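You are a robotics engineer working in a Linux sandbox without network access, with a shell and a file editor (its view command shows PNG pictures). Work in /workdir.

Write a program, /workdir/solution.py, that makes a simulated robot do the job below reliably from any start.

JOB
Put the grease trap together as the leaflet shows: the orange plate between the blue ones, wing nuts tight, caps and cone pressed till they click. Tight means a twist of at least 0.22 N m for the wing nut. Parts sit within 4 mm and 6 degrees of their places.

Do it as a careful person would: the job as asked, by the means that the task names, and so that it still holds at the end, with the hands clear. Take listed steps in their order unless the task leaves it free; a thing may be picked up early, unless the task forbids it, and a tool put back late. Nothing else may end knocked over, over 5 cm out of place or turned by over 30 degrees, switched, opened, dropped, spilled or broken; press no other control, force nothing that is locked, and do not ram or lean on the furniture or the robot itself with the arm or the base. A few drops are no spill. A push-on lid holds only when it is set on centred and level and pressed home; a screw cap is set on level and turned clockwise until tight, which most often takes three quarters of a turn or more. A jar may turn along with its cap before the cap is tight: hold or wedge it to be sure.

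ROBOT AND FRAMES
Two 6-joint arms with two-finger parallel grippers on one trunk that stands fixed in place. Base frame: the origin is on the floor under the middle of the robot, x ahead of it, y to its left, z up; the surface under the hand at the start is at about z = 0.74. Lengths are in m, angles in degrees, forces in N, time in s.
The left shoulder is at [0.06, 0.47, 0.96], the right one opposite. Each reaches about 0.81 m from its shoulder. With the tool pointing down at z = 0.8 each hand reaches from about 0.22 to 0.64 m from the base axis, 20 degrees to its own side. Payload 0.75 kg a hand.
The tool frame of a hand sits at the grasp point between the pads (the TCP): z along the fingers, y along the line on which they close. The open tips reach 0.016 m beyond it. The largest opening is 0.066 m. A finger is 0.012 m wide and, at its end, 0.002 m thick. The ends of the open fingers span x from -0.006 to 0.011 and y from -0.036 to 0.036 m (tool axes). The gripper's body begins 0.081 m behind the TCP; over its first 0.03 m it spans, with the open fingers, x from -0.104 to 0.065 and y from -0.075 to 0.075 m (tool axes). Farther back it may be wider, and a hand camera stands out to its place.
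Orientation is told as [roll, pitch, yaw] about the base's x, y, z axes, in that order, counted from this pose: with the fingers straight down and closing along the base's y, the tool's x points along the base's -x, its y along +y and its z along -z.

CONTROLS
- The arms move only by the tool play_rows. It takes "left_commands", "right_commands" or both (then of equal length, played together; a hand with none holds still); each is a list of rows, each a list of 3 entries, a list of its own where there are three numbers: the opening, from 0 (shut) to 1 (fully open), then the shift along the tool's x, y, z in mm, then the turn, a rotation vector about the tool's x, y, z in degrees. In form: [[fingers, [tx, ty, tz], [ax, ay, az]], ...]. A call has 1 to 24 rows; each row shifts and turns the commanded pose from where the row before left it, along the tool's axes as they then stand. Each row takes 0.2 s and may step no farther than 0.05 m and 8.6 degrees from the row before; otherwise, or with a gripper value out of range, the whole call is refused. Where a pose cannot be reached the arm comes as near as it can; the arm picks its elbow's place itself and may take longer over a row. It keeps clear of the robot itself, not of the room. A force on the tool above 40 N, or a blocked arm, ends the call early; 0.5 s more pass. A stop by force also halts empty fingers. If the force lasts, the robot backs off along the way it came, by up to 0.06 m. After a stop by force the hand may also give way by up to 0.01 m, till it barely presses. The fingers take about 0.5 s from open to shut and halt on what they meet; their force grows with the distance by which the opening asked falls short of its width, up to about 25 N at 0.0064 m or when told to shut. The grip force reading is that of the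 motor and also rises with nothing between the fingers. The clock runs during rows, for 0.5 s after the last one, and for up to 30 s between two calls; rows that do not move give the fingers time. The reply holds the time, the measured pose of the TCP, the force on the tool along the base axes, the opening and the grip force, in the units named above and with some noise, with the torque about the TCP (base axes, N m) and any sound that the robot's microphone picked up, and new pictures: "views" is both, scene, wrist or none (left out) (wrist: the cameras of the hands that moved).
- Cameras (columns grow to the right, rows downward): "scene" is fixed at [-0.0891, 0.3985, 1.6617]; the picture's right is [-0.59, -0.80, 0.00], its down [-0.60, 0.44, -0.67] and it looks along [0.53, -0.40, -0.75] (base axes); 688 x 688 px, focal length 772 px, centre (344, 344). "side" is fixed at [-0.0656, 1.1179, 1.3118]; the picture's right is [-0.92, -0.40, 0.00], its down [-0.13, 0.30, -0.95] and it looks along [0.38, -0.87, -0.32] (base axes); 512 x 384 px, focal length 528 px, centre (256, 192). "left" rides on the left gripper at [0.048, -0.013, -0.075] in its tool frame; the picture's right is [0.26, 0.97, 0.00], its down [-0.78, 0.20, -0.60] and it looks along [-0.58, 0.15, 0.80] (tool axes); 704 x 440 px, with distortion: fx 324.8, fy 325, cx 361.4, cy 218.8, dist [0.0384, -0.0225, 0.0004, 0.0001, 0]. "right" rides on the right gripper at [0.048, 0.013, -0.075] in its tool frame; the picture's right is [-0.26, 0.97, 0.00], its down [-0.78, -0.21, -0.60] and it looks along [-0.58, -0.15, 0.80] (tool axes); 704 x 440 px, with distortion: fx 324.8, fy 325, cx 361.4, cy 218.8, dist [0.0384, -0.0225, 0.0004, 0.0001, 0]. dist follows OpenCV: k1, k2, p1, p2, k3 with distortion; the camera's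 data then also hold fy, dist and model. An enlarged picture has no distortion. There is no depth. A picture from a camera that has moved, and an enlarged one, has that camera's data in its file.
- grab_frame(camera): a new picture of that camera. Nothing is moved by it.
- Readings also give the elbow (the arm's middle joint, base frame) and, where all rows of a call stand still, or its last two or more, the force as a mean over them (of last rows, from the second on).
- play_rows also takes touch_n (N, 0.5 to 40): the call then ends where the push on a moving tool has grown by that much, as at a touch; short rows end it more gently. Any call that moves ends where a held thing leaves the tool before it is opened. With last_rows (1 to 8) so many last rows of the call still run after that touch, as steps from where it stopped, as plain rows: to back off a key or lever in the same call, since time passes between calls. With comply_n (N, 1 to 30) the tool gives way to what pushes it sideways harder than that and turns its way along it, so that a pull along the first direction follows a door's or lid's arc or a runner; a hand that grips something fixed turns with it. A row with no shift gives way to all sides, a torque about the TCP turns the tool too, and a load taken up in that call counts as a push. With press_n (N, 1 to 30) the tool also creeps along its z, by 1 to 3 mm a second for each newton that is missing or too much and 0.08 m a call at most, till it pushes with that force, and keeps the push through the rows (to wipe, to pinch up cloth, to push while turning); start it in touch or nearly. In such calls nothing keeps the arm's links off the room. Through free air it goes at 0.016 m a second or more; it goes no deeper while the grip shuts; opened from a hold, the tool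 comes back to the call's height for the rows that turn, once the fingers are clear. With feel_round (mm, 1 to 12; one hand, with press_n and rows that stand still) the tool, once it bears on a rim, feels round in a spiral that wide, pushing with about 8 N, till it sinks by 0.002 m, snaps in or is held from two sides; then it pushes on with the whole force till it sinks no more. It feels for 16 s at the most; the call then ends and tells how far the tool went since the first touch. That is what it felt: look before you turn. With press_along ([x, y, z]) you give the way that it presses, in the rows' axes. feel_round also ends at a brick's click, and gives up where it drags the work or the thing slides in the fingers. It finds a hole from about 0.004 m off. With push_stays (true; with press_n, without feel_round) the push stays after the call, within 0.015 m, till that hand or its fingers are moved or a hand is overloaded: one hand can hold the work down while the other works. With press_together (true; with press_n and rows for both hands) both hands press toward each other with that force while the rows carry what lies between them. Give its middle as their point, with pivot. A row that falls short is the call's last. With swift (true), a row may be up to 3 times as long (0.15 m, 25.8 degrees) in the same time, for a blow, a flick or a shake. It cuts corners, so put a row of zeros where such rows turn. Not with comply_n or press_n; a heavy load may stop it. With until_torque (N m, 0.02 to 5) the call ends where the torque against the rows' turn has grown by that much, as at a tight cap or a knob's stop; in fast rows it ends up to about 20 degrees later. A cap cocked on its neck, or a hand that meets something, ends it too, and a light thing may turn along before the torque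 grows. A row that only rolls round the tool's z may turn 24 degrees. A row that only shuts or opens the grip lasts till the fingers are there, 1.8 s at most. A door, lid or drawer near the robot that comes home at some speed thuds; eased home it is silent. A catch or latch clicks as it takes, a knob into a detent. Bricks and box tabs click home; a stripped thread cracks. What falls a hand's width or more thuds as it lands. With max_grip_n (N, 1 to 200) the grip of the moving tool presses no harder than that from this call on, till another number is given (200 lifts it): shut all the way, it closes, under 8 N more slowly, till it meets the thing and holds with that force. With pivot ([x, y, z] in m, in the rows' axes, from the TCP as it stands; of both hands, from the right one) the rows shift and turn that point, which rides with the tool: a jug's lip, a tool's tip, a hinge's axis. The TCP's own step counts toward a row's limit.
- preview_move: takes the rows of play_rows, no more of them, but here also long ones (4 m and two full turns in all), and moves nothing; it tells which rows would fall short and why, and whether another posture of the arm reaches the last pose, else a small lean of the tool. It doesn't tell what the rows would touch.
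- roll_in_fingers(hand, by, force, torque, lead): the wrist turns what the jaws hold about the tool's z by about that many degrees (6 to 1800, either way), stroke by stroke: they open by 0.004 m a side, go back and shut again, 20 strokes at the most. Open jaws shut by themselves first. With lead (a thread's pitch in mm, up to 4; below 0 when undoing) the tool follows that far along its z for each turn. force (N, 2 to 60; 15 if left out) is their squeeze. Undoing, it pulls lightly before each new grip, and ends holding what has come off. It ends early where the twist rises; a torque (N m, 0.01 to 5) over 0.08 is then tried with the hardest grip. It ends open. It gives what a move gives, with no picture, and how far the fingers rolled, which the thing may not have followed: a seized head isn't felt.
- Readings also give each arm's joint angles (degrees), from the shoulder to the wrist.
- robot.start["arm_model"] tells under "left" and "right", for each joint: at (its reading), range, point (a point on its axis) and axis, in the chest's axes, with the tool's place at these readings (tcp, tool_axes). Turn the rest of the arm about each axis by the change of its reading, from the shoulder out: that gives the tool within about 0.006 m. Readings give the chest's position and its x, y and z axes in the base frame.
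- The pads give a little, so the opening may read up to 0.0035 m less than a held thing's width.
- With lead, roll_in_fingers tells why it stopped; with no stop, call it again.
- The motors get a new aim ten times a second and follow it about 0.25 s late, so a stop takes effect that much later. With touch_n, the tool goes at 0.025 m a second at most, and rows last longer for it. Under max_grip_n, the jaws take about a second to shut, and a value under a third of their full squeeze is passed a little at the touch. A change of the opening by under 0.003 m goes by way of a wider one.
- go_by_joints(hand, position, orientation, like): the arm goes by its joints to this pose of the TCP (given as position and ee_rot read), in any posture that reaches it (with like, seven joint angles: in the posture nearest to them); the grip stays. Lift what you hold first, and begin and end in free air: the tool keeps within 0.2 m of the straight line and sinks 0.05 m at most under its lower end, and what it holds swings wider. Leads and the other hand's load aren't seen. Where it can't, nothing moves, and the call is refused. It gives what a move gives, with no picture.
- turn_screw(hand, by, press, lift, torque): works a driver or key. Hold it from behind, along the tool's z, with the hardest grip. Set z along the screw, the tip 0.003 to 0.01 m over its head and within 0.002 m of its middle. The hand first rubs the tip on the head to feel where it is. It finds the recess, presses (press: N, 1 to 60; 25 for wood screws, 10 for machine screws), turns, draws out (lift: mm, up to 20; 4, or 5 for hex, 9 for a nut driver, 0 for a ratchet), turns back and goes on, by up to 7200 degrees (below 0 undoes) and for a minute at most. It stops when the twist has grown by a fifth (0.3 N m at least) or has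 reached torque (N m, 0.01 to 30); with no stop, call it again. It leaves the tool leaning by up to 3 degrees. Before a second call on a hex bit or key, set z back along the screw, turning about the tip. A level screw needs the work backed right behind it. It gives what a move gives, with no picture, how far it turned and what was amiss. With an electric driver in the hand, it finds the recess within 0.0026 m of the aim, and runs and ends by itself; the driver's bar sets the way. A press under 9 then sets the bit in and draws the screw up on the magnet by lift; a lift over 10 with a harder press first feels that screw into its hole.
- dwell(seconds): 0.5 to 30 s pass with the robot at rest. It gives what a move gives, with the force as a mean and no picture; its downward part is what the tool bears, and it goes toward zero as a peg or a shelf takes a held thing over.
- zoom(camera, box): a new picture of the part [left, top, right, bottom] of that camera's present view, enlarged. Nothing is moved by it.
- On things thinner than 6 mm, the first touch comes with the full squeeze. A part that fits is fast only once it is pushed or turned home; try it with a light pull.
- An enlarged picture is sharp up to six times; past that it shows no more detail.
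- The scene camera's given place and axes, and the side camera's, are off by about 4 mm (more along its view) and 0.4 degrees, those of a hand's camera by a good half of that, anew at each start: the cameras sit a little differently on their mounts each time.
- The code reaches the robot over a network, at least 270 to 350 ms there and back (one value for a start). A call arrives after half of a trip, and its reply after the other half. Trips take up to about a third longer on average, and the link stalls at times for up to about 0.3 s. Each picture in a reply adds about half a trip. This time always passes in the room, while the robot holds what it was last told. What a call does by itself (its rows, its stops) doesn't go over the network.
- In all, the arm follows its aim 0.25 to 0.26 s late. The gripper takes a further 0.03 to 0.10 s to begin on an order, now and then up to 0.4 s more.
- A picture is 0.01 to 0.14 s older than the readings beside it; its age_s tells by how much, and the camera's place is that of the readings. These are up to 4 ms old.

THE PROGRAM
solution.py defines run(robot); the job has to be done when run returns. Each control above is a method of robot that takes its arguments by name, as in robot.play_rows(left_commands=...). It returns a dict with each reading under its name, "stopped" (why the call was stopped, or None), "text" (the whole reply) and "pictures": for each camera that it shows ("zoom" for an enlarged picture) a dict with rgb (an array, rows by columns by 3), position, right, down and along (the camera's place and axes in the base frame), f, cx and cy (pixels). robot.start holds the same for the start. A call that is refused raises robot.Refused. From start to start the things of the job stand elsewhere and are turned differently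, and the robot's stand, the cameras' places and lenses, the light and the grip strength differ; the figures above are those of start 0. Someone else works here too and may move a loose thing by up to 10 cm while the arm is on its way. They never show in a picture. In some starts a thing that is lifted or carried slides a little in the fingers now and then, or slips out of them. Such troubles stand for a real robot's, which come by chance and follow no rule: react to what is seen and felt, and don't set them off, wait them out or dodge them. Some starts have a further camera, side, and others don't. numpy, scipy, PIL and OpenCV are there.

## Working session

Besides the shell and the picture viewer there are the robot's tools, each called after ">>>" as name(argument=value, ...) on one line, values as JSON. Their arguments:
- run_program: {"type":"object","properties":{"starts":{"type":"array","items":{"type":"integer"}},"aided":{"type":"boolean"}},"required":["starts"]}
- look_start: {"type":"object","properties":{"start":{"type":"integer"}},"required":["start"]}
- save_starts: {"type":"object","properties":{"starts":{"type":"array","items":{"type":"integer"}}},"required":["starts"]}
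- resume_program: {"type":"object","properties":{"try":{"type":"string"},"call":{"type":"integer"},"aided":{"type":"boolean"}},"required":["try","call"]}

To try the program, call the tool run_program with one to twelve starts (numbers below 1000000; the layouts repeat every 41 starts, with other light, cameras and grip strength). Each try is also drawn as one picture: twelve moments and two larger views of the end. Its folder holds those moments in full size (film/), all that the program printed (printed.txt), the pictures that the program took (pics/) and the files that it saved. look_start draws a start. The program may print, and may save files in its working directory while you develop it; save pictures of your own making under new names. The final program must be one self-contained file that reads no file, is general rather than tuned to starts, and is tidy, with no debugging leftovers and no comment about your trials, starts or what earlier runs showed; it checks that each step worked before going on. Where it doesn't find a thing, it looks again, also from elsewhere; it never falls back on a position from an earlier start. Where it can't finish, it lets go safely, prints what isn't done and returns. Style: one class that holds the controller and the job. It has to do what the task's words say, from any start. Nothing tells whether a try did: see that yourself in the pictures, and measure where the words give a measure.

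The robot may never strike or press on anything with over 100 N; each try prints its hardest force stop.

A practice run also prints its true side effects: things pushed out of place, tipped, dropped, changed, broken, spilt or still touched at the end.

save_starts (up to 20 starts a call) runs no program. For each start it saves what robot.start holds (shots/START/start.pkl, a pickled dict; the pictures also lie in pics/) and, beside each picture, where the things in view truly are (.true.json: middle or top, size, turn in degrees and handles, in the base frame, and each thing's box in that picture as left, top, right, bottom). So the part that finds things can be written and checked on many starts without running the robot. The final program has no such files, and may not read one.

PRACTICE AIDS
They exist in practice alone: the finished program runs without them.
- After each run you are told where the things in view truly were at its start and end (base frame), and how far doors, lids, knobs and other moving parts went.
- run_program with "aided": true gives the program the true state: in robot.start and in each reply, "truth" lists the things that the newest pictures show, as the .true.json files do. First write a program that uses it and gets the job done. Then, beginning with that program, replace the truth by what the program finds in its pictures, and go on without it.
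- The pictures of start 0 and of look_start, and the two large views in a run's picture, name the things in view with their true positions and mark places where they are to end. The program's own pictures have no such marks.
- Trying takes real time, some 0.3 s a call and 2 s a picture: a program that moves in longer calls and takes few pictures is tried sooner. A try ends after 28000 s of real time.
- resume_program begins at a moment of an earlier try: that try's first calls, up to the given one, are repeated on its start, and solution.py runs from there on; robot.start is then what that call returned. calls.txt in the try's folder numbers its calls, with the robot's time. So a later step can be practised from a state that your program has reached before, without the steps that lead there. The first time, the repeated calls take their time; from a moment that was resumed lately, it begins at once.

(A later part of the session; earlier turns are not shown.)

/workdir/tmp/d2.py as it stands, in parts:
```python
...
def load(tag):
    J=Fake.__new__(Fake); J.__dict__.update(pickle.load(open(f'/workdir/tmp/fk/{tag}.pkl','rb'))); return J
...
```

>>> run_program(starts=[94,95,96,97,98,99,100,101,102,103,104,105])

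```text
start 94: the program ran to its end; ended at 1407 s after 687 calls; force stops 0; side effects: none; picture: runs/046_start94/film.png
truly, at the start (base frame, m): baffle plate middle [0.66, 0.219, 0.801], turned -70.0 degrees; weir plate middle [0.642, 0.271, 0.801], turned -70.0 degrees; baffle plate middle [0.679, 0.167, 0.801], turned -70.0 degrees; scrap basket middle [0.407, 0.239, 0.774], turned -118.0 degrees; standpipe middle [0.423, -0.045, 0.782], turned -34.0 degrees; trap lid middle [0.464, -0.574, 0.756], turned -66.0 degrees; pipe cap middle [0.446, -0.116, 0.748], turned -58.0 degrees; wing nut middle [0.343, -0.112, 0.752], turned -113.0 degrees; wing nut middle [0.351, -0.242, 0.752], turned -124.0 degrees; inlet cone middle [0.44, -0.21, 0.768], turned 94.0 degrees; vent cap middle [0.445, -0.292, 0.749], turned -63.0 degrees; grease trap tank middle [0.585, -0.1, 0.808], turned -90.0 degrees
truly, at the end (base frame, m): baffle plate middle [0.394, -0.037, 0.801], turned -92.0 degrees; weir plate middle [0.395, 0.013, 0.801], turned -92.0 degrees; baffle plate middle [0.398, 0.063, 0.801], turned -92.0 degrees; scrap basket middle [0.4, 0.114, 0.818], turned -92.0 degrees; standpipe middle [0.393, -0.08, 0.79], turned -172.0 degrees; trap lid middle [0.397, 0.02, 0.875], turned -92.0 degrees; pipe cap middle [0.393, -0.08, 0.83], turned -139.0 degrees; wing nut middle [0.4, 0.171, 0.876], turned 100.0 degrees; wing nut middle [0.391, -0.133, 0.876], turned 14.0 degrees; inlet cone middle [0.4, 0.113, 0.892], turned -154.0 degrees; vent cap middle [0.394, -0.078, 0.873], turned -21.0 degrees
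The grease trap is put together.

start 95: the program ran to its end; ended at 1350 s after 677 calls; force stops 0; side effects: none; picture: runs/046_start95/film.png
truly, at the start (base frame, m): baffle plate middle [0.57, 0.15, 0.801], turned -123.0 degrees; weir plate middle [0.6, 0.196, 0.801], turned -123.0 degrees; baffle plate middle [0.539, 0.104, 0.801], turned -123.0 degrees; scrap basket middle [0.305, 0.094, 0.774], turned 48.0 degrees; standpipe middle [0.291, -0.087, 0.782], turned -40.0 degrees; trap lid middle [0.458, -0.573, 0.756], turned -7.0 degrees; pipe cap middle [0.3, -0.178, 0.748], turned -162.0 degrees; wing nut middle [0.321, -0.259, 0.752], turned 95.0 degrees; wing nut middle [0.288, -0.343, 0.752], turned -102.0 degrees; inlet cone middle [0.467, -0.368, 0.768], turned 104.0 degrees; vent cap middle [0.352, -0.333, 0.749], turned 87.0 degrees; grease trap tank middle [0.485, -0.15, 0.808], turned -90.0 degrees
truly, at the end (base frame, m): baffle plate middle [0.367, -0.034, 0.801], turned -90.0 degrees; weir plate middle [0.367, 0.017, 0.801], turned -90.0 degrees; baffle plate middle [0.367, 0.068, 0.801], turned -90.0 degrees; scrap basket middle [0.367, 0.117, 0.818], turned 90.0 degrees; standpipe middle [0.367, -0.075, 0.79], turned -155.0 degrees; trap lid middle [0.365, 0.023, 0.875], turned -89.0 degrees; pipe cap middle [0.367, -0.075, 0.83], turned -139.0 degrees; wing nut middle [0.365, 0.174, 0.876], turned 121.0 degrees; wing nut middle [0.367, -0.13, 0.876], turned 77.0 degrees; inlet cone middle [0.364, 0.116, 0.892], turned -31.0 degrees; vent cap middle [0.367, -0.075, 0.873], turned 118.0 degrees
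The grease trap is put together.

start 96: the program ran to its end; ended at 1603 s after 759 calls; force stops 1, the hardest at 48 N; side effects: none; picture: runs/046_start96/film.png
truly, at the start (base frame, m): baffle plate middle [0.57, 0.305, 0.801], turned -106.0 degrees; weir plate middle [0.586, 0.358, 0.801], turned -106.0 degrees; baffle plate middle [0.555, 0.253, 0.801], turned -106.0 degrees; scrap basket middle [0.369, 0.242, 0.774], turned 79.0 degrees; standpipe middle [0.382, 0.023, 0.782], turned 30.0 degrees; trap lid middle [0.45, -0.402, 0.756], turned -3.0 degrees; pipe cap middle [0.418, -0.046, 0.748], turned 81.0 degrees; wing nut middle [0.296, -0.038, 0.752], turned -117.0 degrees; wing nut middle [0.312, -0.22, 0.752], turned -53.0 degrees; inlet cone middle [0.4, -0.161, 0.768], turned 88.0 degrees; vent cap middle [0.324, -0.113, 0.749], turned 67.0 degrees; grease trap tank middle [0.535, -0.05, 0.808], turned -90.0 degrees
truly, at the end (base frame, m): baffle plate middle [0.389, -0.027, 0.801], turned -89.0 degrees; weir plate middle [0.388, 0.024, 0.801], turned -89.0 degrees; baffle plate middle [0.388, 0.074, 0.801], turned -89.0 degrees; scrap basket middle [0.387, 0.125, 0.818], turned 91.0 degrees; standpipe middle [0.39, -0.069, 0.79], turned -110.0 degrees; trap lid middle [0.388, 0.029, 0.875], turned -89.0 degrees; pipe cap middle [0.39, -0.069, 0.83], turned 140.0 degrees; wing nut middle [0.385, 0.181, 0.876], turned -48.0 degrees; wing nut middle [0.391, -0.123, 0.876], turned 6.0 degrees; inlet cone middle [0.387, 0.122, 0.892], turned -70.0 degrees; vent cap middle [0.389, -0.069, 0.873], turned -76.0 degrees
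Setback: not where it was: basket
Setback: the move was stopped in row 4 (right hand): the force on the tool passed its limit at 48 N (the readings are from after the stop); the commanded pose is now the measured one
The grease trap is put together.

start 97: the program ran to its end; ended at 1447 s after 713 calls; force stops 0; side effects: none; picture: runs/046_start97/film.png
truly, at the start (base frame, m): baffle plate middle [0.643, 0.236, 0.801], turned -109.0 degrees; weir plate middle [0.66, 0.288, 0.801], turned -109.0 degrees; baffle plate middle [0.625, 0.184, 0.801], turned -109.0 degrees; scrap basket middle [0.422, 0.208, 0.774], turned -5.0 degrees; standpipe middle [0.311, -0.235, 0.782], turned -81.0 degrees; trap lid middle [0.429, -0.499, 0.756], turned -71.0 degrees; pipe cap middle [0.416, -0.07, 0.748], turned 38.0 degrees; wing nut middle [0.381, 0.009, 0.752], turned 153.0 degrees; wing nut middle [0.325, -0.138, 0.752], turned 45.0 degrees; inlet cone middle [0.409, -0.147, 0.768], turned 94.0 degrees; vent cap middle [0.398, -0.267, 0.749], turned 112.0 degrees; grease trap tank middle [0.535, -0.05, 0.808], turned -90.0 degrees
truly, at the end (base frame, m): baffle plate middle [0.372, -0.031, 0.801], turned -90.0 degrees; weir plate middle [0.373, 0.019, 0.801], turned -89.0 degrees; baffle plate middle [0.371, 0.07, 0.801], turned -89.0 degrees; scrap basket middle [0.372, 0.12, 0.818], turned -90.0 degrees; standpipe middle [0.373, -0.074, 0.79], turned 138.0 degrees; trap lid middle [0.372, 0.026, 0.875], turned -89.0 degrees; pipe cap middle [0.373, -0.074, 0.83], turned -138.0 degrees; wing nut middle [0.37, 0.177, 0.876], turned -73.0 degrees; wing nut middle [0.373, -0.127, 0.876], turned -176.0 degrees; inlet cone middle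 [0.371, 0.119, 0.892], turned 40.0 degrees; vent cap middle [0.374, -0.072, 0.873], turned 147.0 degrees
The grease trap is put together.

start 98: the program ran to its end; ended at 1408 s after 716 calls; force stops 0; side effects: none; picture: runs/046_start98/film.png
truly, at the start (base frame, m): baffle plate middle [0.578, 0.256, 0.801], turned -63.0 degrees; weir plate middle [0.553, 0.305, 0.801], turned -63.0 degrees; baffle plate middle [0.603, 0.207, 0.801], turned -63.0 degrees; scrap basket middle [0.39, 0.182, 0.774], turned 148.0 degrees; standpipe middle [0.388, 0.0, 0.782], turned 32.0 degrees; trap lid middle [0.501, -0.518, 0.756], turned 171.0 degrees; pipe cap middle [0.447, -0.072, 0.748], turned -41.0 degrees; wing nut middle [0.368, -0.125, 0.752], turned -105.0 degrees; wing nut middle [0.392, -0.284, 0.752], turned -88.0 degrees; inlet cone middle [0.458, -0.213, 0.768], turned 93.0 degrees; vent cap middle [0.495, -0.345, 0.749], turned 115.0 degrees; grease trap tank middle [0.585, -0.1, 0.808], turned -90.0 degrees
truly, at the end (base frame, m): baffle plate middle [0.382, -0.037, 0.801], turned -90.0 degrees; weir plate middle [0.38, 0.012, 0.801], turned -90.0 degrees; baffle plate middle [0.38, 0.063, 0.801], turned -90.0 degrees; scrap basket middle [0.38, 0.113, 0.818], turned 90.0 degrees; standpipe middle [0.381, -0.08, 0.79], turned -114.0 degrees; trap lid middle [0.382, 0.019, 0.875], turned -90.0 degrees; pipe cap middle [0.381, -0.08, 0.83], turned -123.0 degrees; wing nut middle [0.379, 0.17, 0.876], turned 106.0 degrees; wing nut middle [0.381, -0.134, 0.876], turned -165.0 degrees; inlet cone middle [0.381, 0.112, 0.892], turned 32.0 degrees; vent cap middle [0.382, -0.079, 0.873], turned 154.0 degrees
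Setback: the tank is not where it was
The grease trap is put together.

start 99: the program ran to its end; ended at 1456 s after 722 calls; force stops 0; side effects: none; picture: runs/046_start99/film.png
truly, at the start (base frame, m): baffle plate middle [0.707, 0.287, 0.801], turned -85.0 degrees; weir plate middle [0.702, 0.341, 0.801], turned -85.0 degrees; baffle plate middle [0.712, 0.232, 0.801], turned -85.0 degrees; scrap basket middle [0.46, 0.217, 0.774], turned 29.0 degrees; standpipe middle [0.391, 0.062, 0.782], turned -143.0 degrees; trap lid middle [0.499, -0.495, 0.756], turned -54.0 degrees; pipe cap middle [0.463, -0.075, 0.748], turned 83.0 degrees; wing nut middle [0.435, -0.002, 0.752], turned -93.0 degrees; wing nut middle [0.39, -0.072, 0.752], turned -60.0 degrees; inlet cone middle [0.461, -0.147, 0.768], turned 93.0 degrees; vent cap middle [0.403, -0.209, 0.749], turned -176.0 degrees; grease trap tank middle [0.585, -0.05, 0.808], turned -90.0 degrees
truly, at the end (base frame, m): baffle plate middle [0.375, -0.029, 0.801], turned -89.0 degrees; weir plate middle [0.374, 0.021, 0.801], turned -89.0 degrees; baffle plate middle [0.373, 0.072, 0.801], turned -89.0 degrees; scrap basket middle [0.372, 0.121, 0.818], turned -89.0 degrees; standpipe middle [0.377, -0.072, 0.79], turned 75.0 degrees; trap lid middle [0.375, 0.028, 0.875], turned -88.0 degrees; pipe cap middle [0.377, -0.072, 0.83], turned 147.0 degrees; wing nut middle [0.371, 0.178, 0.876], turned 104.0 degrees; wing nut middle [0.378, -0.126, 0.876], turned -130.0 degrees; inlet cone middle [0.372, 0.121, 0.892], turned -112.0 degrees; vent cap middle [0.378, -0.07, 0.873], turned -105.0 degrees
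The grease trap is put together.

start 100: the program ran to its end; ended at 1346 s after 690 calls; force stops 0; side effects: none; picture: runs/046_start100/film.png
truly, at the start (base frame, m): baffle plate middle [0.457, 0.278, 0.801], turned -93.0 degrees; weir plate middle [0.46, 0.333, 0.801], turned -93.0 degrees; baffle plate middle [0.454, 0.223, 0.801], turned -93.0 degrees; scrap basket middle [0.305, 0.122, 0.774], turned -10.0 degrees; standpipe middle [0.325, 0.263, 0.782], turned -25.0 degrees; trap lid middle [0.457, -0.497, 0.756], turned -27.0 degrees; pipe cap middle [0.368, -0.054, 0.748], turned 78.0 degrees; wing nut middle [0.355, 0.002, 0.752], turned -160.0 degrees; wing nut middle [0.297, -0.261, 0.752], turned -112.0 degrees; inlet cone middle [0.356, -0.181, 0.768], turned 87.0 degrees; vent cap middle [0.273, -0.182, 0.749], turned 71.0 degrees; grease trap tank middle [0.485, -0.05, 0.808], turned -90.0 degrees; slotted drying block middle [0.457, 0.278, 0.767], turned -93.0 degrees
truly, at the end (base frame, m): baffle plate middle [0.375, -0.031, 0.801], turned 92.0 degrees; weir plate middle [0.373, 0.018, 0.801], turned -88.0 degrees; baffle plate middle [0.372, 0.069, 0.801], turned -88.0 degrees; scrap basket middle [0.368, 0.119, 0.818], turned -88.0 degrees; standpipe middle [0.376, -0.075, 0.79], turned 27.0 degrees; trap lid middle [0.373, 0.025, 0.875], turned -88.0 degrees; pipe cap middle [0.376, -0.075, 0.83], turned 1.0 degrees; wing nut middle [0.368, 0.175, 0.876], turned -88.0 degrees; wing nut middle [0.378, -0.128, 0.876], turned 16.0 degrees; inlet cone middle [0.371, 0.118, 0.892], turned 4.0 degrees; vent cap middle [0.376, -0.073, 0.873], turned 116.0 degrees; slotted drying block middle [0.457,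 0.277, 0.767], turned -93.0 degrees
The grease trap is put together.

start 101: the program ran to its end; ended at 1413 s after 715 calls; force stops 0; side effects: none; picture: runs/046_start101/film.png
truly, at the start (base frame, m): baffle plate middle [0.59, 0.208, 0.801], turned -63.0 degrees; weir plate middle [0.566, 0.258, 0.801], turned -63.0 degrees; baffle plate middle [0.615, 0.159, 0.801], turned -63.0 degrees; scrap basket middle [0.432, 0.013, 0.774], turned -177.0 degrees; standpipe middle [0.392, -0.306, 0.782], turned -1.0 degrees; trap lid middle [0.572, -0.461, 0.756], turned 178.0 degrees; pipe cap middle [0.479, -0.115, 0.748], turned 85.0 degrees; wing nut middle [0.423, -0.143, 0.752], turned -93.0 degrees; wing nut middle [0.396, -0.208, 0.752], turned -106.0 degrees; inlet cone middle [0.502, -0.202, 0.768], turned 102.0 degrees; vent cap middle [0.574, -0.326, 0.749], turned 91.0 degrees; grease trap tank middle [0.635, -0.1, 0.808], turned -90.0 degrees
truly, at the end (base frame, m): baffle plate middle [0.427, -0.037, 0.801], turned -92.0 degrees; weir plate middle [0.428, 0.013, 0.801], turned -92.0 degrees; baffle plate middle [0.431, 0.064, 0.801], turned -92.0 degrees; scrap basket middle [0.431, 0.11, 0.818], turned 87.0 degrees; standpipe middle [0.425, -0.079, 0.79], turned -124.0 degrees; trap lid middle [0.426, 0.019, 0.875], turned -92.0 degrees; pipe cap middle [0.425, -0.079, 0.83], turned -30.0 degrees; wing nut middle [0.433, 0.171, 0.876], turned 100.0 degrees; wing nut middle [0.423, -0.133, 0.876], turned -15.0 degrees; inlet cone middle [0.429, 0.112, 0.892], turned -149.0 degrees; vent cap middle [0.423, -0.079, 0.873], turned 134.0 degrees
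The grease trap is put together.

start 102: the program ran to its end; ended at 1623 s after 840 calls; force stops 0; side effects: none; picture: runs/046_start102/film.png
truly, at the start (base frame, m): baffle plate middle [0.587, 0.371, 0.801], turned -109.0 degrees; weir plate middle [0.605, 0.423, 0.801], turned -109.0 degrees; baffle plate middle [0.569, 0.319, 0.801], turned -109.0 degrees; scrap basket middle [0.374, 0.165, 0.774], turned -172.0 degrees; standpipe middle [0.467, 0.141, 0.782], turned 72.0 degrees; trap lid middle [0.489, -0.31, 0.756], turned -8.0 degrees; pipe cap middle [0.449, -0.016, 0.748], turned -98.0 degrees; wing nut middle [0.469, 0.059, 0.752], turned -93.0 degrees; wing nut middle [0.37, 0.004, 0.752], turned 39.0 degrees; inlet cone middle [0.452, -0.1, 0.768], turned 88.0 degrees; vent cap middle [0.38, -0.139, 0.749], turned 32.0 degrees; grease trap tank middle [0.585, 0.0, 0.808], turned -90.0 degrees; slotted drying block middle [0.587, 0.371, 0.767], turned -109.0 degrees
truly, at the end (base frame, m): baffle plate middle [0.38, -0.033, 0.801], turned -91.0 degrees; weir plate middle [0.381, 0.017, 0.801], turned -92.0 degrees; baffle plate middle [0.382, 0.067, 0.801], turned -91.0 degrees; scrap basket middle [0.384, 0.115, 0.818], turned 89.0 degrees; standpipe middle [0.377, -0.076, 0.79], turned 72.0 degrees; trap lid middle [0.38, 0.023, 0.875], turned -91.0 degrees; pipe cap middle [0.377, -0.076, 0.83], turned -160.0 degrees; wing nut middle [0.376, -0.129, 0.876], turned 12.0 degrees; wing nut middle [0.383, 0.175, 0.876], turned 85.0 degrees; inlet cone middle [0.382, 0.116, 0.892], turned -106.0 degrees; vent cap middle [0.377, -0.075, 0.873], turned -5.0 degrees; slotted drying block middle [0.587, 0.371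, 0.767], turned -109.0 degrees
Setback: the part has slipped out of the fingers
Setback: the part has slipped out of the fingers
Setback: not where it was: nut out
The grease trap is put together.

start 103: the program ran to its end; ended at 1465 s after 737 calls; force stops 0; side effects: none; picture: runs/046_start103/film.png
truly, at the start (base frame, m): baffle plate middle [0.622, 0.36, 0.801], turned -82.0 degrees; weir plate middle [0.615, 0.415, 0.801], turned -82.0 degrees; baffle plate middle [0.629, 0.306, 0.801], turned -82.0 degrees; scrap basket middle [0.405, 0.105, 0.774], turned 83.0 degrees; standpipe middle [0.495, 0.218, 0.782], turned -67.0 degrees; trap lid middle [0.527, -0.386, 0.756], turned -9.0 degrees; pipe cap middle [0.453, -0.014, 0.748], turned 56.0 degrees; wing nut middle [0.371, -0.001, 0.752], turned 8.0 degrees; wing nut middle [0.345, -0.084, 0.752], turned -52.0 degrees; inlet cone middle [0.437, -0.118, 0.768], turned 105.0 degrees; vent cap middle [0.509, -0.221, 0.749], turned 14.0 degrees; grease trap tank middle [0.585, 0.0, 0.808], turned -90.0 degrees; slotted drying block middle [0.622, 0.36, 0.767], turned -82.0 degrees
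truly, at the end (base frame, m): baffle plate middle [0.381, -0.041, 0.801], turned -91.0 degrees; weir plate middle [0.38, 0.008, 0.801], turned -91.0 degrees; baffle plate middle [0.382, 0.059, 0.801], turned -91.0 degrees; scrap basket middle [0.381, 0.108, 0.818], turned 89.0 degrees; standpipe middle [0.38, -0.084, 0.79], turned -107.0 degrees; trap lid middle [0.381, 0.014, 0.875], turned -91.0 degrees; pipe cap middle [0.38, -0.084, 0.83], turned -135.0 degrees; wing nut middle [0.383, 0.166, 0.876], turned -90.0 degrees; wing nut middle [0.379, -0.138, 0.876], turned -169.0 degrees; inlet cone middle [0.383, 0.107, 0.892], turned -126.0 degrees; vent cap middle [0.379, -0.084, 0.873], turned 69.0 degrees
Setback: the nut out has slid in the fingers
Setback: the nut out has slid in the fingers
The grease trap is put together.

start 104: the program ran to its end; ended at 1445 s after 717 calls; force stops 2, the hardest at 64 N; side effects: none; picture: runs/046_start104/film.png
truly, at the start (base frame, m): baffle plate middle [0.573, 0.343, 0.801], turned -79.0 degrees; weir plate middle [0.563, 0.397, 0.801], turned -79.0 degrees; baffle plate middle [0.584, 0.289, 0.801], turned -79.0 degrees; scrap basket middle [0.392, 0.299, 0.774], turned 85.0 degrees; standpipe middle [0.319, -0.222, 0.782], turned 19.0 degrees; trap lid middle [0.477, -0.407, 0.756], turned -24.0 degrees; pipe cap middle [0.376, -0.048, 0.748], turned 105.0 degrees; wing nut middle [0.338, 0.037, 0.752], turned -125.0 degrees; wing nut middle [0.295, -0.073, 0.752], turned -102.0 degrees; inlet cone middle [0.384, -0.128, 0.768], turned 72.0 degrees; vent cap middle [0.304, -0.157, 0.749], turned -116.0 degrees; grease trap tank middle [0.535, 0.0, 0.808], turned -90.0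 degrees; slotted drying block middle [0.573, 0.343, 0.767], turned -79.0 degrees
truly, at the end (base frame, m): baffle plate middle [0.386, -0.034, 0.801], turned -90.0 degrees; weir plate middle [0.387, 0.016, 0.801], turned -90.0 degrees; baffle plate middle [0.385, 0.067, 0.801], turned -89.0 degrees; scrap basket middle [0.386, 0.117, 0.818], turned 90.0 degrees; standpipe middle [0.387, -0.076, 0.79], turned -109.0 degrees; trap lid middle [0.385, 0.022, 0.875], turned -89.0 degrees; pipe cap middle [0.387, -0.076, 0.83], turned 27.0 degrees; wing nut middle [0.385, 0.174, 0.876], turned -78.0 degrees; wing nut middle [0.387, -0.13, 0.876], turned -132.0 degrees; inlet cone middle [0.384, 0.115, 0.892], turned -23.0 degrees; vent cap middle [0.386, -0.076, 0.873], turned 109.0 degrees; slotted drying block middle [0.574, 0.34, 0.767], turned -78.0 degrees
Setback: the move was stopped in row 4 (right hand): the force on the tool passed its limit at 49 N (the readings are from after the stop); the commanded pose is now the measured one
Setback: the move was stopped in row 12 (right hand): the force on the tool passed its limit at 64 N (the readings are from after the stop); the commanded pose is now the measured one
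The grease trap is put together.

start 105: the program ran to its end; ended at 1430 s after 757 calls; force stops 0; side effects: none; picture: runs/046_start105/film.png
truly, at the start (base frame, m): baffle plate middle [0.621, 0.364, 0.801], turned -104.0 degrees; weir plate middle [0.634, 0.418, 0.801], turned -104.0 degrees; baffle plate middle [0.608, 0.311, 0.801], turned -104.0 degrees; scrap basket middle [0.397, 0.34, 0.774], turned -27.0 degrees; standpipe middle [0.399, 0.116, 0.782], turned 119.0 degrees; trap lid middle [0.475, -0.373, 0.756], turned 88.0 degrees; pipe cap middle [0.368, 0.009, 0.748], turned 71.0 degrees; wing nut middle [0.305, 0.12, 0.752], turned -94.0 degrees; wing nut middle [0.325, -0.093, 0.752], turned 30.0 degrees; inlet cone middle [0.397, -0.062, 0.768], turned 94.0 degrees; vent cap middle [0.409, -0.13, 0.749], turned 82.0 degrees; grease trap tank middle [0.535, 0.05, 0.808], turned -90.0 degrees
truly, at the end (base frame, m): baffle plate middle [0.381, -0.035, 0.801], turned -91.0 degrees; weir plate middle [0.382, 0.015, 0.801], turned -91.0 degrees; baffle plate middle [0.382, 0.066, 0.801], turned -90.0 degrees; scrap basket middle [0.38, 0.117, 0.818], turned -91.0 degrees; standpipe middle [0.379, -0.077, 0.79], turned 165.0 degrees; trap lid middle [0.381, 0.022, 0.875], turned -90.0 degrees; pipe cap middle [0.379, -0.077, 0.83], turned 135.0 degrees; wing nut middle [0.382, 0.173, 0.876], turned -63.0 degrees; wing nut middle [0.379, -0.131, 0.876], turned 17.0 degrees; inlet cone middle [0.381, 0.115, 0.892], turned -64.0 degrees; vent cap middle [0.381, -0.076, 0.873], turned 38.0 degrees
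Setback: the basket doesn't go into its place
The grease trap is put together.
```

```bash
cd /workdir; cmp solution.py tmp/solution_v2.py && echo same; ls runs/046_start104 runs/046_start104/film; ls runs/046_start104/pics | head -5; ls runs/046_start104/pics | wc -l; grep -v "play_rows$\|zoom$\|go_by_joints$" runs/046_start104/calls.txt | head -20; head -c 600 runs/046_start104/calls.txt
```

```text
same
runs/046_start104:
calls.txt
film
film.png
pics
printed.txt
solution.py

runs/046_start104/film:
00_0s.png
01_40s.png
02_102s.png
03_152s.png
04_223s.png
05_352s.png
06_485s.png
07_748s.png
08_883s.png
09_1036s.png
10_1286s.png
11_1445s.png
000_left.json
000_left.png
000_right.json
000_right.png
000_scene.json
282
1 0.2 s zoom
2 0.9 s zoom
3 2.2 s go_by_joints
4 7.9 s play_rows
5 9.2 s play_rows
6 10.3 s go_by_joints
7 16.0 s play_rows
8 20.1 s play_rows
9 20.4 s zoom
10 23.8 s zoom
11 27.3 s zoom
12 29.3 s zoom
13 30.8 s zoom
14 31.8 s zoom
15 32.8 s zoom
16 33.5 s zoom
17 34.5 s zoom
18 35.1 s zoom
19 35.9 s zoom
20 36.5 s zoom
21 37.7 s zoom
22 39.0 s zoom
23 39.7 s zoom
24 40.4 s zoom
25 41.1 s zoom
26 41.6 s zoom
27 47.6 s play_rows
28 51.5 s play_rows
29 51.8 s zoom
30 52.7 s zoom
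31 58.8 s play_rows
32 62.1 s play_rows
33 62.4 s zoom
34 68.3 s play_rows
35 69.8 s play_rows
36 70.1 s zoom
37 75.1 
```

View /workdir/runs/046_start104/film.png

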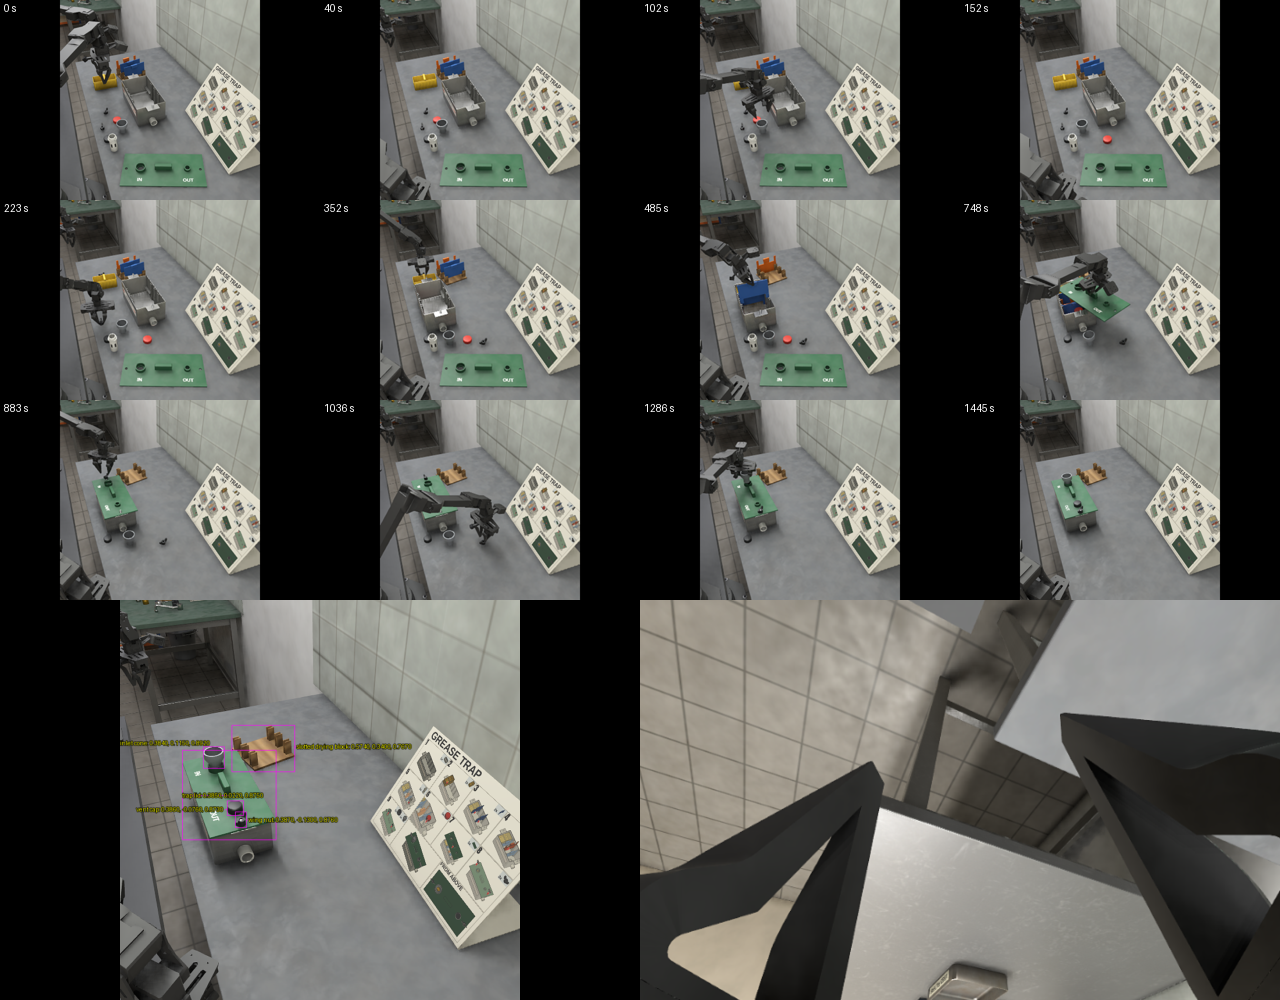

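```bash
cd /workdir; for s in 96 104; do echo == $s; python - <<E
L=[l.split() for l in open('runs/046_start$s/calls.txt') if l[0].isdigit()]
for i,l in enumerate(L):
    if (l[3]=='dwell') or (l[3]=='go_by_joints' and L[i-1][3]=='go_by_joints'):
        print(' | '.join(' '.join([x[0],x[1],x[3][:4]]) for x in L[max(i-8,0):i+7]));print()
E
done; ls runs/046_start104/pics | grep png | tr '\n' ' ' | cut -c1-2500; sed -n '/def call/,/def drive/p' src/g_core.py
```

```text
== 96
== 104
000_left.png 000_right.png 000_scene.png 000_side.png 001_zoom.png 002_zoom.png 011_zoom.png 012_zoom.png 014_zoom.png 015_zoom.png 017_zoom.png 018_zoom.png 019_zoom.png 020_zoom.png 021_zoom.png 023_zoom.png 024_zoom.png 025_zoom.png 026_zoom.png 027_zoom.png 028_zoom.png 030_zoom.png 031_zoom.png 032_zoom.png 036_zoom.png 037_zoom.png 042_zoom.png 046_zoom.png 049_zoom.png 054_zoom.png 057_zoom.png 061_zoom.png 071_zoom.png 077_zoom.png 088_zoom.png 095_zoom.png 100_zoom.png 104_zoom.png 115_zoom.png 120_zoom.png 131_zoom.png 134_zoom.png 144_zoom.png 147_zoom.png 152_zoom.png 154_zoom.png 164_zoom.png 167_zoom.png 173_zoom.png 195_zoom.png 199_zoom.png 203_zoom.png 210_zoom.png 212_zoom.png 214_zoom.png 215_zoom.png 239_zoom.png 241_zoom.png 247_zoom.png 249_zoom.png 250_zoom.png 251_zoom.png 279_zoom.png 282_zoom.png 289_zoom.png 292_zoom.png 293_zoom.png 294_zoom.png 329_zoom.png 331_zoom.png 336_zoom.png 340_zoom.png 341_zoom.png 342_zoom.png 371_zoom.png 376_zoom.png 382_zoom.png 385_zoom.png 387_zoom.png 388_zoom.png 401_zoom.png 406_zoom.png 410_zoom.png 418_zoom.png 420_zoom.png 422_zoom.png 423_zoom.png 446_zoom.png 452_zoom.png 453_zoom.png 457_zoom.png 458_zoom.png 460_zoom.png 463_zoom.png 464_zoom.png 465_zoom.png 483_zoom.png 488_zoom.png 493_zoom.png 495_zoom.png 496_zoom.png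 497_zoom.png 499_zoom.png 500_zoom.png 512_zoom.png 518_zoom.png 521_zoom.png 526_zoom.png 537_zoom.png 544_zoom.png 555_zoom.png 563_zoom.png 572_zoom.png 587_zoom.png 592_zoom.png 602_zoom.png 605_zoom.png 607_zoom.png 608_zoom.png 616_zoom.png 622_zoom.png 626_zoom.png 631_zoom.png 640_zoom.png 649_zoom.png 656_zoom.png 663_zoom.png 672_zoom.png 687_zoom.png 690_zoom.png 695_zoom.png 699_zoom.png 703_zoom.png 704_zoom.png 731_zoom.png 742_zoom.png 746_zoom.png 755_zoom.png 759_zoom.png 762_zoom.png 763_zoom.png 
    def call(self, control, **arguments):
        try:
            reply = getattr(self.robot, control)(**arguments)
        except self.robot.Refused as refusal:
            raise Setback(f"{control} was refused: {refusal}") from None
        if "left_position" in reply:
            self.take_readings(reply)
        for sound in re.findall("snap|click|pop", str(reply.get("heard"))):
            self.note_sound(sound)
        return reply

    def note_sound(self, sound):
        """A click is the push-on part at a hand going home; a pop is the one nearest to a hand coming loose again."""
        names = ("cone", "vent") if "lid" in self.seated else ("cap",)
        gaps = {name: min(distance(self.pose(name), self.tool(hand)) for hand in HANDS) for name in names}
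        if sound == "pop":
            name = min(self.clicked & set(names), key=gaps.get, default=None)
            self.clicked.discard(name)
            self.seated.discard(name)
        else:
            self.clicked |= {name for name in names if gaps[name] < 0.07}

    def anchor(self, hand):
        """Ties the command, which a stop leaves unknown, to a known pose again."""
        arm = self.arms[hand]
        if arm.adrift:
            aim = drawn_in(hand, chain(hand, arm.q + arm.bias).tool)
            angles = Rotation.from_matrix(aim[:3, :3] @ DOWN).as_euler("xyz", degrees=True)
            self.call("go_by_joints", hand=hand, position=aim[:3, 3].tolist(), orientation=angles.tolist())
            arm.aim, arm.adrift = aim, False

    def rows_through(self, hand, aims):
        """Rows that take the command through these aims, each a pose or an opening."""
        arm, rows = self.arms[hand], []
        for aim in aims:
            if np.isscalar(aim):
                arm.grip = min(aim / WIDEST, 1.0)
                rows.append([arm.grip, [0, 0, 0], [0, 0, 0]])
                continue
            start, gap = arm.aim, difference(aim, arm.aim)
            rolls = np.allclose(aim[:3, 2:], start[:3, 2:], atol=1e-9)
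            count = int(max(np.linalg.norm(gap[:3]) / 0.048, np.linalg.norm(gap[3:]) / (0.41 if rolls else 0.145))) + 1
            for k in range(1, count + 1):
                pose = aim if k == count else blend(start, aim, k / count)
                step, arm.aim = inv(arm.aim) @ pose, pose
                rows.append([arm.grip, *np.round([step[:3, 3] * 1000, np.degrees(turn_of(step[:3, :3]))], 5).tolist()])
        return rows

    def play(self, aims, rest=0, **options):
        """Takes each hand's command through its list of aims; returns why that was cut short, or None."""
        rows = {hand: self.rows_through(hand, path) for hand, path in aims.items()}
        count = max(max(map(len, rows.values())) + rest, 1)
        for hand, own in rows.items():
            own += [[self.arms[hand].grip, [0, 0, 0], [0, 0, 0]]] * (count - len(own))
        for first in range(0, count, 24):
            reply = self.call("play_rows", **{hand + "_commands": own[first:first + 24] for hand, own in rows.items()},
                              **options)
            if reply["stopped"]:
                for hand in aims:
                    self.arms[hand].aim, self.arms[hand].adrift = self.arms[hand].read, True
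                return reply["stopped"]
        return None

    def set_opening(self, opening, *hands):
        if self.play({hand: [opening] for hand in hands}):
            for hand in hands:
                self.anchor(hand)

    # ------------------------------------------------------------ moving soft joints

    def friction(self, hand, q):
        """How far (degrees) each joint trails its command as it creeps."""
        weight = np.abs(weight_torques(chain(hand, q)))
        return np.array([0.1, 0.09 * weight[1] + 0.05, 0.06 * weight[2] + 0.12, 0.1, 0.12, 0.1])

    def aim_for(self, hand, pose):
        """The command under which a hand comes to rest at about this true pose."""
        return drawn_in(hand, chain(hand, self.readings_for(hand, pose) + self.arms[hand].bias).tool)

    def drive(self, paths, rest=1, free=True, push=None):
```

```bash
cd /workdir; cat runs/046_start104/pics/042_zoom.json | head -c 700; echo; cat > tmp/tl.py <<'E'
import sys,glob,json
import numpy as np
r=sys.argv[1]; a,b=float(sys.argv[2]),float(sys.argv[3])
L=[l.split() for l in open(f'/workdir/runs/{r}/calls.txt') if l[0].isdigit()]
P=sorted(glob.glob(f'/workdir/runs/{r}/pics/*_zoom.json')); k=0; line=''; t0=0
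for l in L:
    t=float(l[1])
    if l[3]=='zoom':
        j=json.load(open(P[k])); p=np.array(j['position'])
        if a<=t<=b: print(line); print(f'  {l[0]} t{t:.0f}',P[k][-13:-10],j.get('camera',''),p.round(2),end=' ')
        k+=1; line=''
    else: line+=f' {l[3][0]}{t-t0:.1f}'
    t0=t
print(line)
E
python tmp/tl.py 046_start104 40 800 | cut -c1-230
```

```text
{"position": [0.252, -0.9042, 1.5197], "right": [0.9208, -0.3899, 0.0], "down": [-0.2403, -0.5674, -0.7876], "along": [0.3071, 0.7252, -0.6162], "f": 766.6, "cx": 344.0, "cy": 344.0, "age_s": 0.063}

  24 t40 030  [-0.25 -1.59  1.6 ] 
  25 t41 031  [-0.25 -1.59  1.6 ] 
  26 t42 032  [-0.25 -1.59  1.6 ]  p6.0 p3.9
  29 t52 036  [ 0.3  -0.12  1.06] 
  30 t53 037  [ 0.3  -0.12  1.06]  p6.1 p3.3
  33 t62 042  [ 0.25 -0.9   1.52]  p5.9 p1.5
  36 t70 046  [0.29 0.12 1.07]  p5.0
  38 t75 049  [0.3  0.41 1.08]  p3.8 p5.7 p3.3
  42 t88 054  [ 0.29 -0.12  1.06]  p4.8
  44 t94 057  [ 0.3  -0.41  1.07]  p8.2 p3.9
  47 t106 061  [ 0.4  -0.09  0.88]  p1.9 p1.3 p1.6 p1.4 p1.3 p1.8 p2.2
  55 t118 071  [ 0.4  -0.09  0.86]  p6.1 p5.6 p1.1
  59 t131 077  [ 0.43 -0.23  0.87]  p1.6 p1.6 p1.3 p1.2 p1.3 p1.2 p1.3 p2.1 p1.8
  69 t145 088  [ 0.43 -0.23  0.88]  p7.0 p2.1 p5.7 p2.5
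  74 t163 095  [0.35 0.09 0.88]  p1.8 p1.6 p1.3 p2.3
  79 t170 100  [0.36 0.09 0.87]  p6.0 p4.5
  82 t181 104  [0.36 0.4  0.88]  p1.8 p1.6 p1.3 p1.2 p1.3 p1.2 p1.3 p2.2 p1.9
  92 t195 115  [0.36 0.4  0.89]  p5.6 p5.8 p4.5
  96 t211 120  [ 0.27 -0.11  0.88]  p2.0 p1.7 p1.2 p1.3 p1.2 p1.3 p1.3 p2.2
  105 t224 131  [ 0.27 -0.11  0.87]  p6.0 p1.9
  108 t232 134  [ 0.48 -0.27  0.87]  p1.6 p1.7 p1.2 p1.3 p1.2 p1.3 p2.3 p1.8
  117 t245 144  [ 0.49 -0.28  0.89]  p7.2
  119 t252 147  [ 0.34 -0.15  0.92]  p2.1 p1.8 p1.8 p2.0
  124 t260 152  [ 0.35 -0.15  0.89]  p2.6
  126 t263 154  [ 0.35 -0.24  0.89]  p1.6 p1.4 p1.3 p1.2 p1.3 p1.2 p2.5 p1.8
  135 t276 164  [ 0.35 -0.24  0.92]  p7.5
  137 t284 167  [0.45 0.17 0.97]  p2.6 p1.6 p1.3 p1.2 p4.4
  143 t295 173  [ 0.45 -0.16  0.96]  p2.0 p1.7 p1.2 p1.9 p2.0 p1.8 p1.9 p1.8 p1.9 p1.9 p1.8 p1.9 p1.8 p1.9 p2.1 p1.2 p1.3 p2.8 p1.5
  163 t330 195  [0.31 0.18 0.97]  p3.2 p1.5
  166 t335 199  [ 0.3  -0.14  0.96]  p6.1 p3.5 p5.2
  170 t350 203  [0.38 0.35 0.94]  p2.3 p1.6 p1.3 p1.2 p2.1
  176 t359 210  [0.38 0.35 0.9 ]  p6.2
  178 t365 212  [0.38 0.17 1.01]  p1.6
  180 t367 214  [ 0.25 -0.9   1.52] 
  181 t368 215  [0.38 0.17 1.01]  p1.6 p1.3 p1.2 p1.3 p1.2 p1.3 p1.2 p1.3 p1.2 p1.3 p1.2 p1.3 p1.2 p1.3 p1.2 p1.3 p1.3 p1.2 p1.7 p2.2 p1.9
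  203 t397 239  [0.38 0.17 0.98]  p6.7
  205 t404 241  [0.52 0.27 0.98]  p2.4 p1.4 p1.3 p2.8
  210 t412 247  [0.52 0.27 0.99]  p6.0
  212 t419 249  [0.32 0.06 1.05] 
  213 t419 250  [ 0.25 -0.9   1.52] 
  214 t420 251  [0.32 0.06 1.05]  p1.6 p1.3 p1.2 p1.3 p1.2 p1.3 p1.2 p1.3 p1.2 p1.3 p1.2 p1.3 p1.2 p1.3 p1.2 p1.3 p1.2 p1.3 p1.3 p1.2 p1.3 p1.2 p1.3 p1.2 p1.9 p1.8
  241 t454 279  [0.32 0.06 0.97]  p5.0
  243 t460 282  [0.5  0.33 0.95]  p2.2 p1.6 p1.3 p1.2 p1.3 p2.8
  250 t471 289  [0.5  0.33 0.96]  p6.3 p1.9
  253 t479 292  [ 0.31 -0.04  1.02] 
  254 t480 293  [ 0.25 -0.9   1.52] 
  255 t481 294  [ 0.31 -0.04  1.02]  p1.5 p1.3 p1.3 p1.2 p1.3 p1.2 p1.3 p1.2 p1.3 p1.2 p1.3 p1.2 p1.3 p1.3 p1.2 p1.3 p1.2 p1.3 p1.2 p1.3 p1.3 p1.2 p1.3 p1.2 p1.3 p1.2 p1.3 p1.2 p1.3 p1.2 p2.1 p1.9
  288 t523 329  [ 0.31 -0.04  0.95]  p6.0
  290 t529 331  [0.5  0.38 0.96]  p2.4 p1.6 p1.3 p2.9
  295 t538 336  [0.5  0.38 0.97]  p6.4 p1.6
  298 t546 340  [0.32 0.01 1.04] 
  299 t547 341  [ 0.25 -0.9   1.52] 
  300 t548 342  [0.32 0.01 1.04]  p1.7 p1.2 p1.3 p1.2 p1.3 p1.2 p1.3 p1.3 p1.2 p1.3 p1.2 p1.3 p1.3 p1.2 p1.3 p1.2 p1.3 p1.2 p1.3 p1.2 p1.3 p1.2 p1.3 p1.2 p1.3 p2.1 p1.8
  328 t584 371  [0.32 0.02 0.96]  p6.9 p2.0 p5.7 p2.9
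  333 t602 376  [ 0.27 -0.24  0.94]  p2.1 p2.1 p1.7 p2.1
  338 t610 382  [ 0.26 -0.25  0.9 ]  p6.3 p4.3
  341 t621 385  [ 0.4  -0.02  1.  ]  p3.5
  343 t625 387  [ 0.25 -0.9   1.52] 
  344 t625 388  [ 0.4  -0.02  0.91]  p1.7 p1.3 p1.2 p1.3 p1.2 p1.3 p1.2 p1.3 p1.3 p18.6 g1.1
  356 t657 401  [ 0.4  -0.02  0.88]  p1.8 p1.2 p2.9 p1.9
  361 t665 406  [ 0.41 -0.02  0.95]  p6.5 p5.1
  364 t677 410  [ 0.43 -0.24  0.88]  p2.1 p1.3 p1.2 p1.5 p1.3 p1.2 p2.3
  372 t688 418  [ 0.43 -0.24  0.87]  p6.2
  374 t695 420  [ 0.36 -0.12  0.96]  p2.3
  376 t698 422  [ 0.25 -0.9   1.52] 
  377 t698 423  [ 0.36 -0.11  0.94]  p1.7 p1.2 p1.3 p1.3 p1.2 p1.3 p1.2 p1.3 p1.2 p1.3 p1.3 p1.2 p1.3 p1.2 p1.5 p1.2 p1.3 p2.0 p1.9 p5.8 p2.7
  399 t733 446  [ 0.47 -0.39  0.91]  p2.0 p1.6 p1.3 p1.3 p2.0
  405 t742 452  [ 0.47 -0.39  0.88] 
  406 t742 453  [ 0.25 -0.9   1.52]  p6.2 p3.8
  409 t752 457  [ 0.25 -0.9   1.52] 
  410 t753 458  [0.4  0.03 1.  ]  p5.2
  412 t759 460  [0.27 0.34 0.98]  p1.7 p1.2
  415 t762 463  [ 0.25 -0.9   1.52] 
  416 t763 464  [0.4  0.03 1.  ] 
  417 t764 465  [0.27 0.34 0.98]  p1.7 p1.2 p1.3 p1.3 p1.2 p1.3 p1.2 p1.3 p1.2 p1.3 p1.3 p1.2 p1.3 p1.2 p1.3 p2.2 p1.9
  435 t787 483  [0.4  0.03 1.03]  p1.7 p1.2 p1.3 p1.3 p1.2 p1.3 p2.4 p1.5 g1.0 p1.9 p1.9 p5.8 p4.4
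```

```bash
cd /workdir; python tmp/tl.py 046_start104 745 1500 | cut -c1-230; echo; python tmp/tl.py 046_start96 250 1700 | cut -c1-200 | grep -n " g\| d\|0.3  -0.1\|1.0[5-8]\]" | head -70
```

```text
 p6.2 p3.8
  409 t752 457  [ 0.25 -0.9   1.52] 
  410 t753 458  [0.4  0.03 1.  ]  p5.2
  412 t759 460  [0.27 0.34 0.98]  p1.7 p1.2
  415 t762 463  [ 0.25 -0.9   1.52] 
  416 t763 464  [0.4  0.03 1.  ] 
  417 t764 465  [0.27 0.34 0.98]  p1.7 p1.2 p1.3 p1.3 p1.2 p1.3 p1.2 p1.3 p1.2 p1.3 p1.3 p1.2 p1.3 p1.2 p1.3 p2.2 p1.9
  435 t787 483  [0.4  0.03 1.03]  p6.3 p3.2 p5.6
  439 t803 488  [0.35 0.41 0.89]  p2.1 p1.6 p1.3 p2.2
  444 t810 493  [0.36 0.41 0.87]  p5.0
  446 t816 495  [0.35 0.19 0.99] 
  447 t816 496  [ 0.25 -0.9   1.52] 
  448 t817 497  [0.35 0.19 0.99]  p1.5
  450 t819 499  [ 0.25 -0.9   1.52] 
  451 t820 500  [0.35 0.19 0.99]  p1.5 p1.3 p1.2 p1.3 p1.2 p1.3 p1.2 p1.3 p6.9 g1.1
  462 t838 512  [0.35 0.19 0.97]  p4.2 p1.2 p1.3 p2.2 p1.9
  468 t849 518  [0.42 0.22 1.02]  p6.2 p4.0
  471 t860 521  [0.37 0.14 1.01]  p2.6 p1.2 p3.9 p4.2
  476 t872 526  [0.37 0.14 1.  ]  p2.4 p4.0 p4.3 p1.8 p1.3 p1.2 p1.3 p4.9 p4.2
  486 t898 537  [0.37 0.14 1.  ]  p2.3 p4.1 p4.2 p1.9 p4.4 p4.5
  493 t920 544  [0.37 0.14 1.  ]  p2.3 p1.3 p1.2 p4.2 p4.3 p1.8 p1.3 p4.0 p4.3
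  503 t945 555  [0.37 0.14 1.  ]  p2.4 p1.2 p4.5 p4.2 p1.9 p3.9 p4.2
  511 t968 563  [0.37 0.14 1.  ]  p2.3 p1.2 p6.1 p4.2 p1.9 p4.4 p4.3
  519 t992 572  [0.37 0.14 1.  ]  p2.3 p1.3 p3.9 g1.1 p1.6 p1.7 p1.6 p1.7 p1.6 p1.7 p1.4 p1.3 p2.3 p1.8
  534 t1018 587  [0.39 0.23 1.01]  p6.3 p2.0 p6.0 p1.4
  539 t1034 592  [ 0.49 -0.28  0.88]  p1.9 p1.3 p1.6 p1.3 p1.2 p1.3 p1.3 p2.2
  548 t1046 602  [ 0.49 -0.27  0.87]  p6.1 p1.2
  551 t1054 605  [ 0.36 -0.17  0.98]  p1.8
  553 t1056 607  [ 0.25 -0.9   1.52] 
  554 t1057 608  [ 0.36 -0.17  0.98]  p1.6 p1.2 p1.3 p1.2 p1.3 p9.5 g1.1
  562 t1074 616  [ 0.36 -0.17  0.96]  p4.8 p1.3 p1.2 p2.3 p1.8
  568 t1086 622  [ 0.37 -0.08  1.02]  p6.1 p4.0
  571 t1097 626  [ 0.4  -0.17  1.  ]  p2.3 p1.2 p4.3 p4.2
  576 t1109 631  [ 0.41 -0.17  0.99]  p2.2 p1.3 p4.4 p4.3 p1.8 p1.3 p4.1 p4.2
  585 t1133 640  [ 0.41 -0.17  0.99]  p2.2 p1.3 p5.4 p4.3 p1.8 p6.5 p4.3
  593 t1159 649  [ 0.41 -0.17  1.  ]  p2.2 p6.5 p4.3 p1.8 p4.1 p4.2
  600 t1183 656  [ 0.41 -0.17  0.99]  p2.2 p5.7 p4.2 p1.9 p4.8 p4.3
  607 t1206 663  [ 0.41 -0.17  0.99]  p2.3 p5.6 p4.3 p1.8 p1.3 p4.8 p4.3
  615 t1231 672  [ 0.41 -0.17  0.99]  p2.2 p1.2 p3.4 g1.1 p1.6 p1.7 p1.6 p1.7 p1.7 p1.6 p1.4 p1.7 p2.3 p1.8
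  630 t1256 687  [ 0.34 -0.13  1.01]  p6.6 p4.3
  633 t1268 690  [ 0.46 -0.27  0.89]  p2.0 p1.8 p1.8 p2.0
  638 t1276 695  [ 0.46 -0.27  0.85]  p6.6 p4.0
  641 t1287 699  [0.33 0.05 0.97]  p1.8 p1.3 p1.2
  645 t1291 703  [ 0.25 -0.9   1.52] 
  646 t1292 704  [0.33 0.05 0.97]  p1.8 p1.3 p1.2 p1.3 p1.2 p1.3 p1.2 p1.3 p1.2 p1.3 p1.2 p1.3 p1.4 p1.3 p2.1 p2.5 p1.8 p7.4 p2.0 g1.0 p1.3 p1.1 p2.0 p1.9 p7.3 p1.8
  673 t1343 731  [ 0.29 -0.12  1.07]  p6.4 p3.1 g1.0 p1.3 p1.1 p2.0 p1.9 p7.1 p2.9
  683 t1370 742  [ 0.29 -0.12  1.07]  p6.8 p5.6 p1.1
  687 t1384 746  [ 0.31 -0.25  0.82]  p2.1 p1.6 p1.3 p1.2 p1.3 p1.2 p1.3 p2.3
  696 t1396 755  [ 0.31 -0.25  0.81]  p7.2 p5.7 p4.2
  700 t1414 759  [ 0.31 -0.02  0.92]  p1.7 p1.2
  703 t1417 762  [ 0.25 -0.9   1.52] 
  704 t1418 763  [ 0.31 -0.02  0.92]  p1.7 p1.2 p1.3 p1.3 p1.2 p1.3 p2.4 p1.5 g1.0 p1.9 p1.9 p5.8 p4.4

31:  283 t596 328  [0.32 0.06 1.05]  p1.8 p1.3
33:  287 t600 332  [0.32 0.06 1.05]  p1.7 p1.4 p1.3 p1.3 p1.3 p1.4 p1.3 p1.2 p1.3 p1.3 p1.3 p1.3 p1.4 p1.2 p1.4 p1.3 p1.3 p1.3 p1.3 p1.3 p1.4 p1.3 p1.3 p1.9 p1.9
51:  411 t802 461  [ 0.4  -0.01  0.91]  p1.7 p1.4 p1.3 p1.2 p1.5 p1.3 p1.3 p1.3 p14.6 g1.1
75:  513 t996 567  [0.34 0.18 0.98]  p1.5 p1.4 p1.4 p1.3 p1.4 p1.2 p1.4 p1.3 p6.2 g1.2
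84:  572 t1162 629  [0.37 0.14 0.99]  p2.5 p2.9 g1.2 p1.8 p1.7 p1.8 p1.9 p1.6 p1.7 p1.7 p1.4 p1.4 p2.3 p1.9
86:  591 t1204 649  [ 0.3  -0.18  0.89]  p2.1 p1.7 p1.2 p2.3
87:  596 t1211 654  [ 0.3  -0.18  0.87]  p6.1 p1.7
92:  604 t1224 662  [ 0.35 -0.15  0.98]  p1.5 p1.3 p1.3 p1.3 p9.8 g1.0
101:  660 t1398 721  [ 0.42 -0.16  0.99]  p2.6 p3.6 g1.1 p1.7 p1.7 p1.7 p1.7 p1.8 p1.7 p1.7 p1.7 p2.3 p1.9
107:  690 t1459 752  [0.34 0.05 0.98]  p1.8 p1.3 p1.2 p1.3 p1.4 p1.3 p1.3 p1.2 p1.3 p1.3 p1.3 p1.3 p1.3 p1.4 p1.3 p1.3 p2.7 p1.9 p7.5 p2.1 g1.1 p1.4 p1.0 p2.1 p1.8 p7.3 p2.2
108:  718 t1512 780  [ 0.3  -0.12  1.07]  p4.7
109:  720 t1517 782  [ 0.3  -0.4   1.07]  p4.1
110:  722 t1522 784  [ 0.46 -0.27  1.07]  p4.3
111:  724 t1526 786  [ 0.31 -0.47  1.07]  p6.0
112:  726 t1533 789  [ 0.31 -0.52  1.07]  p5.5
```

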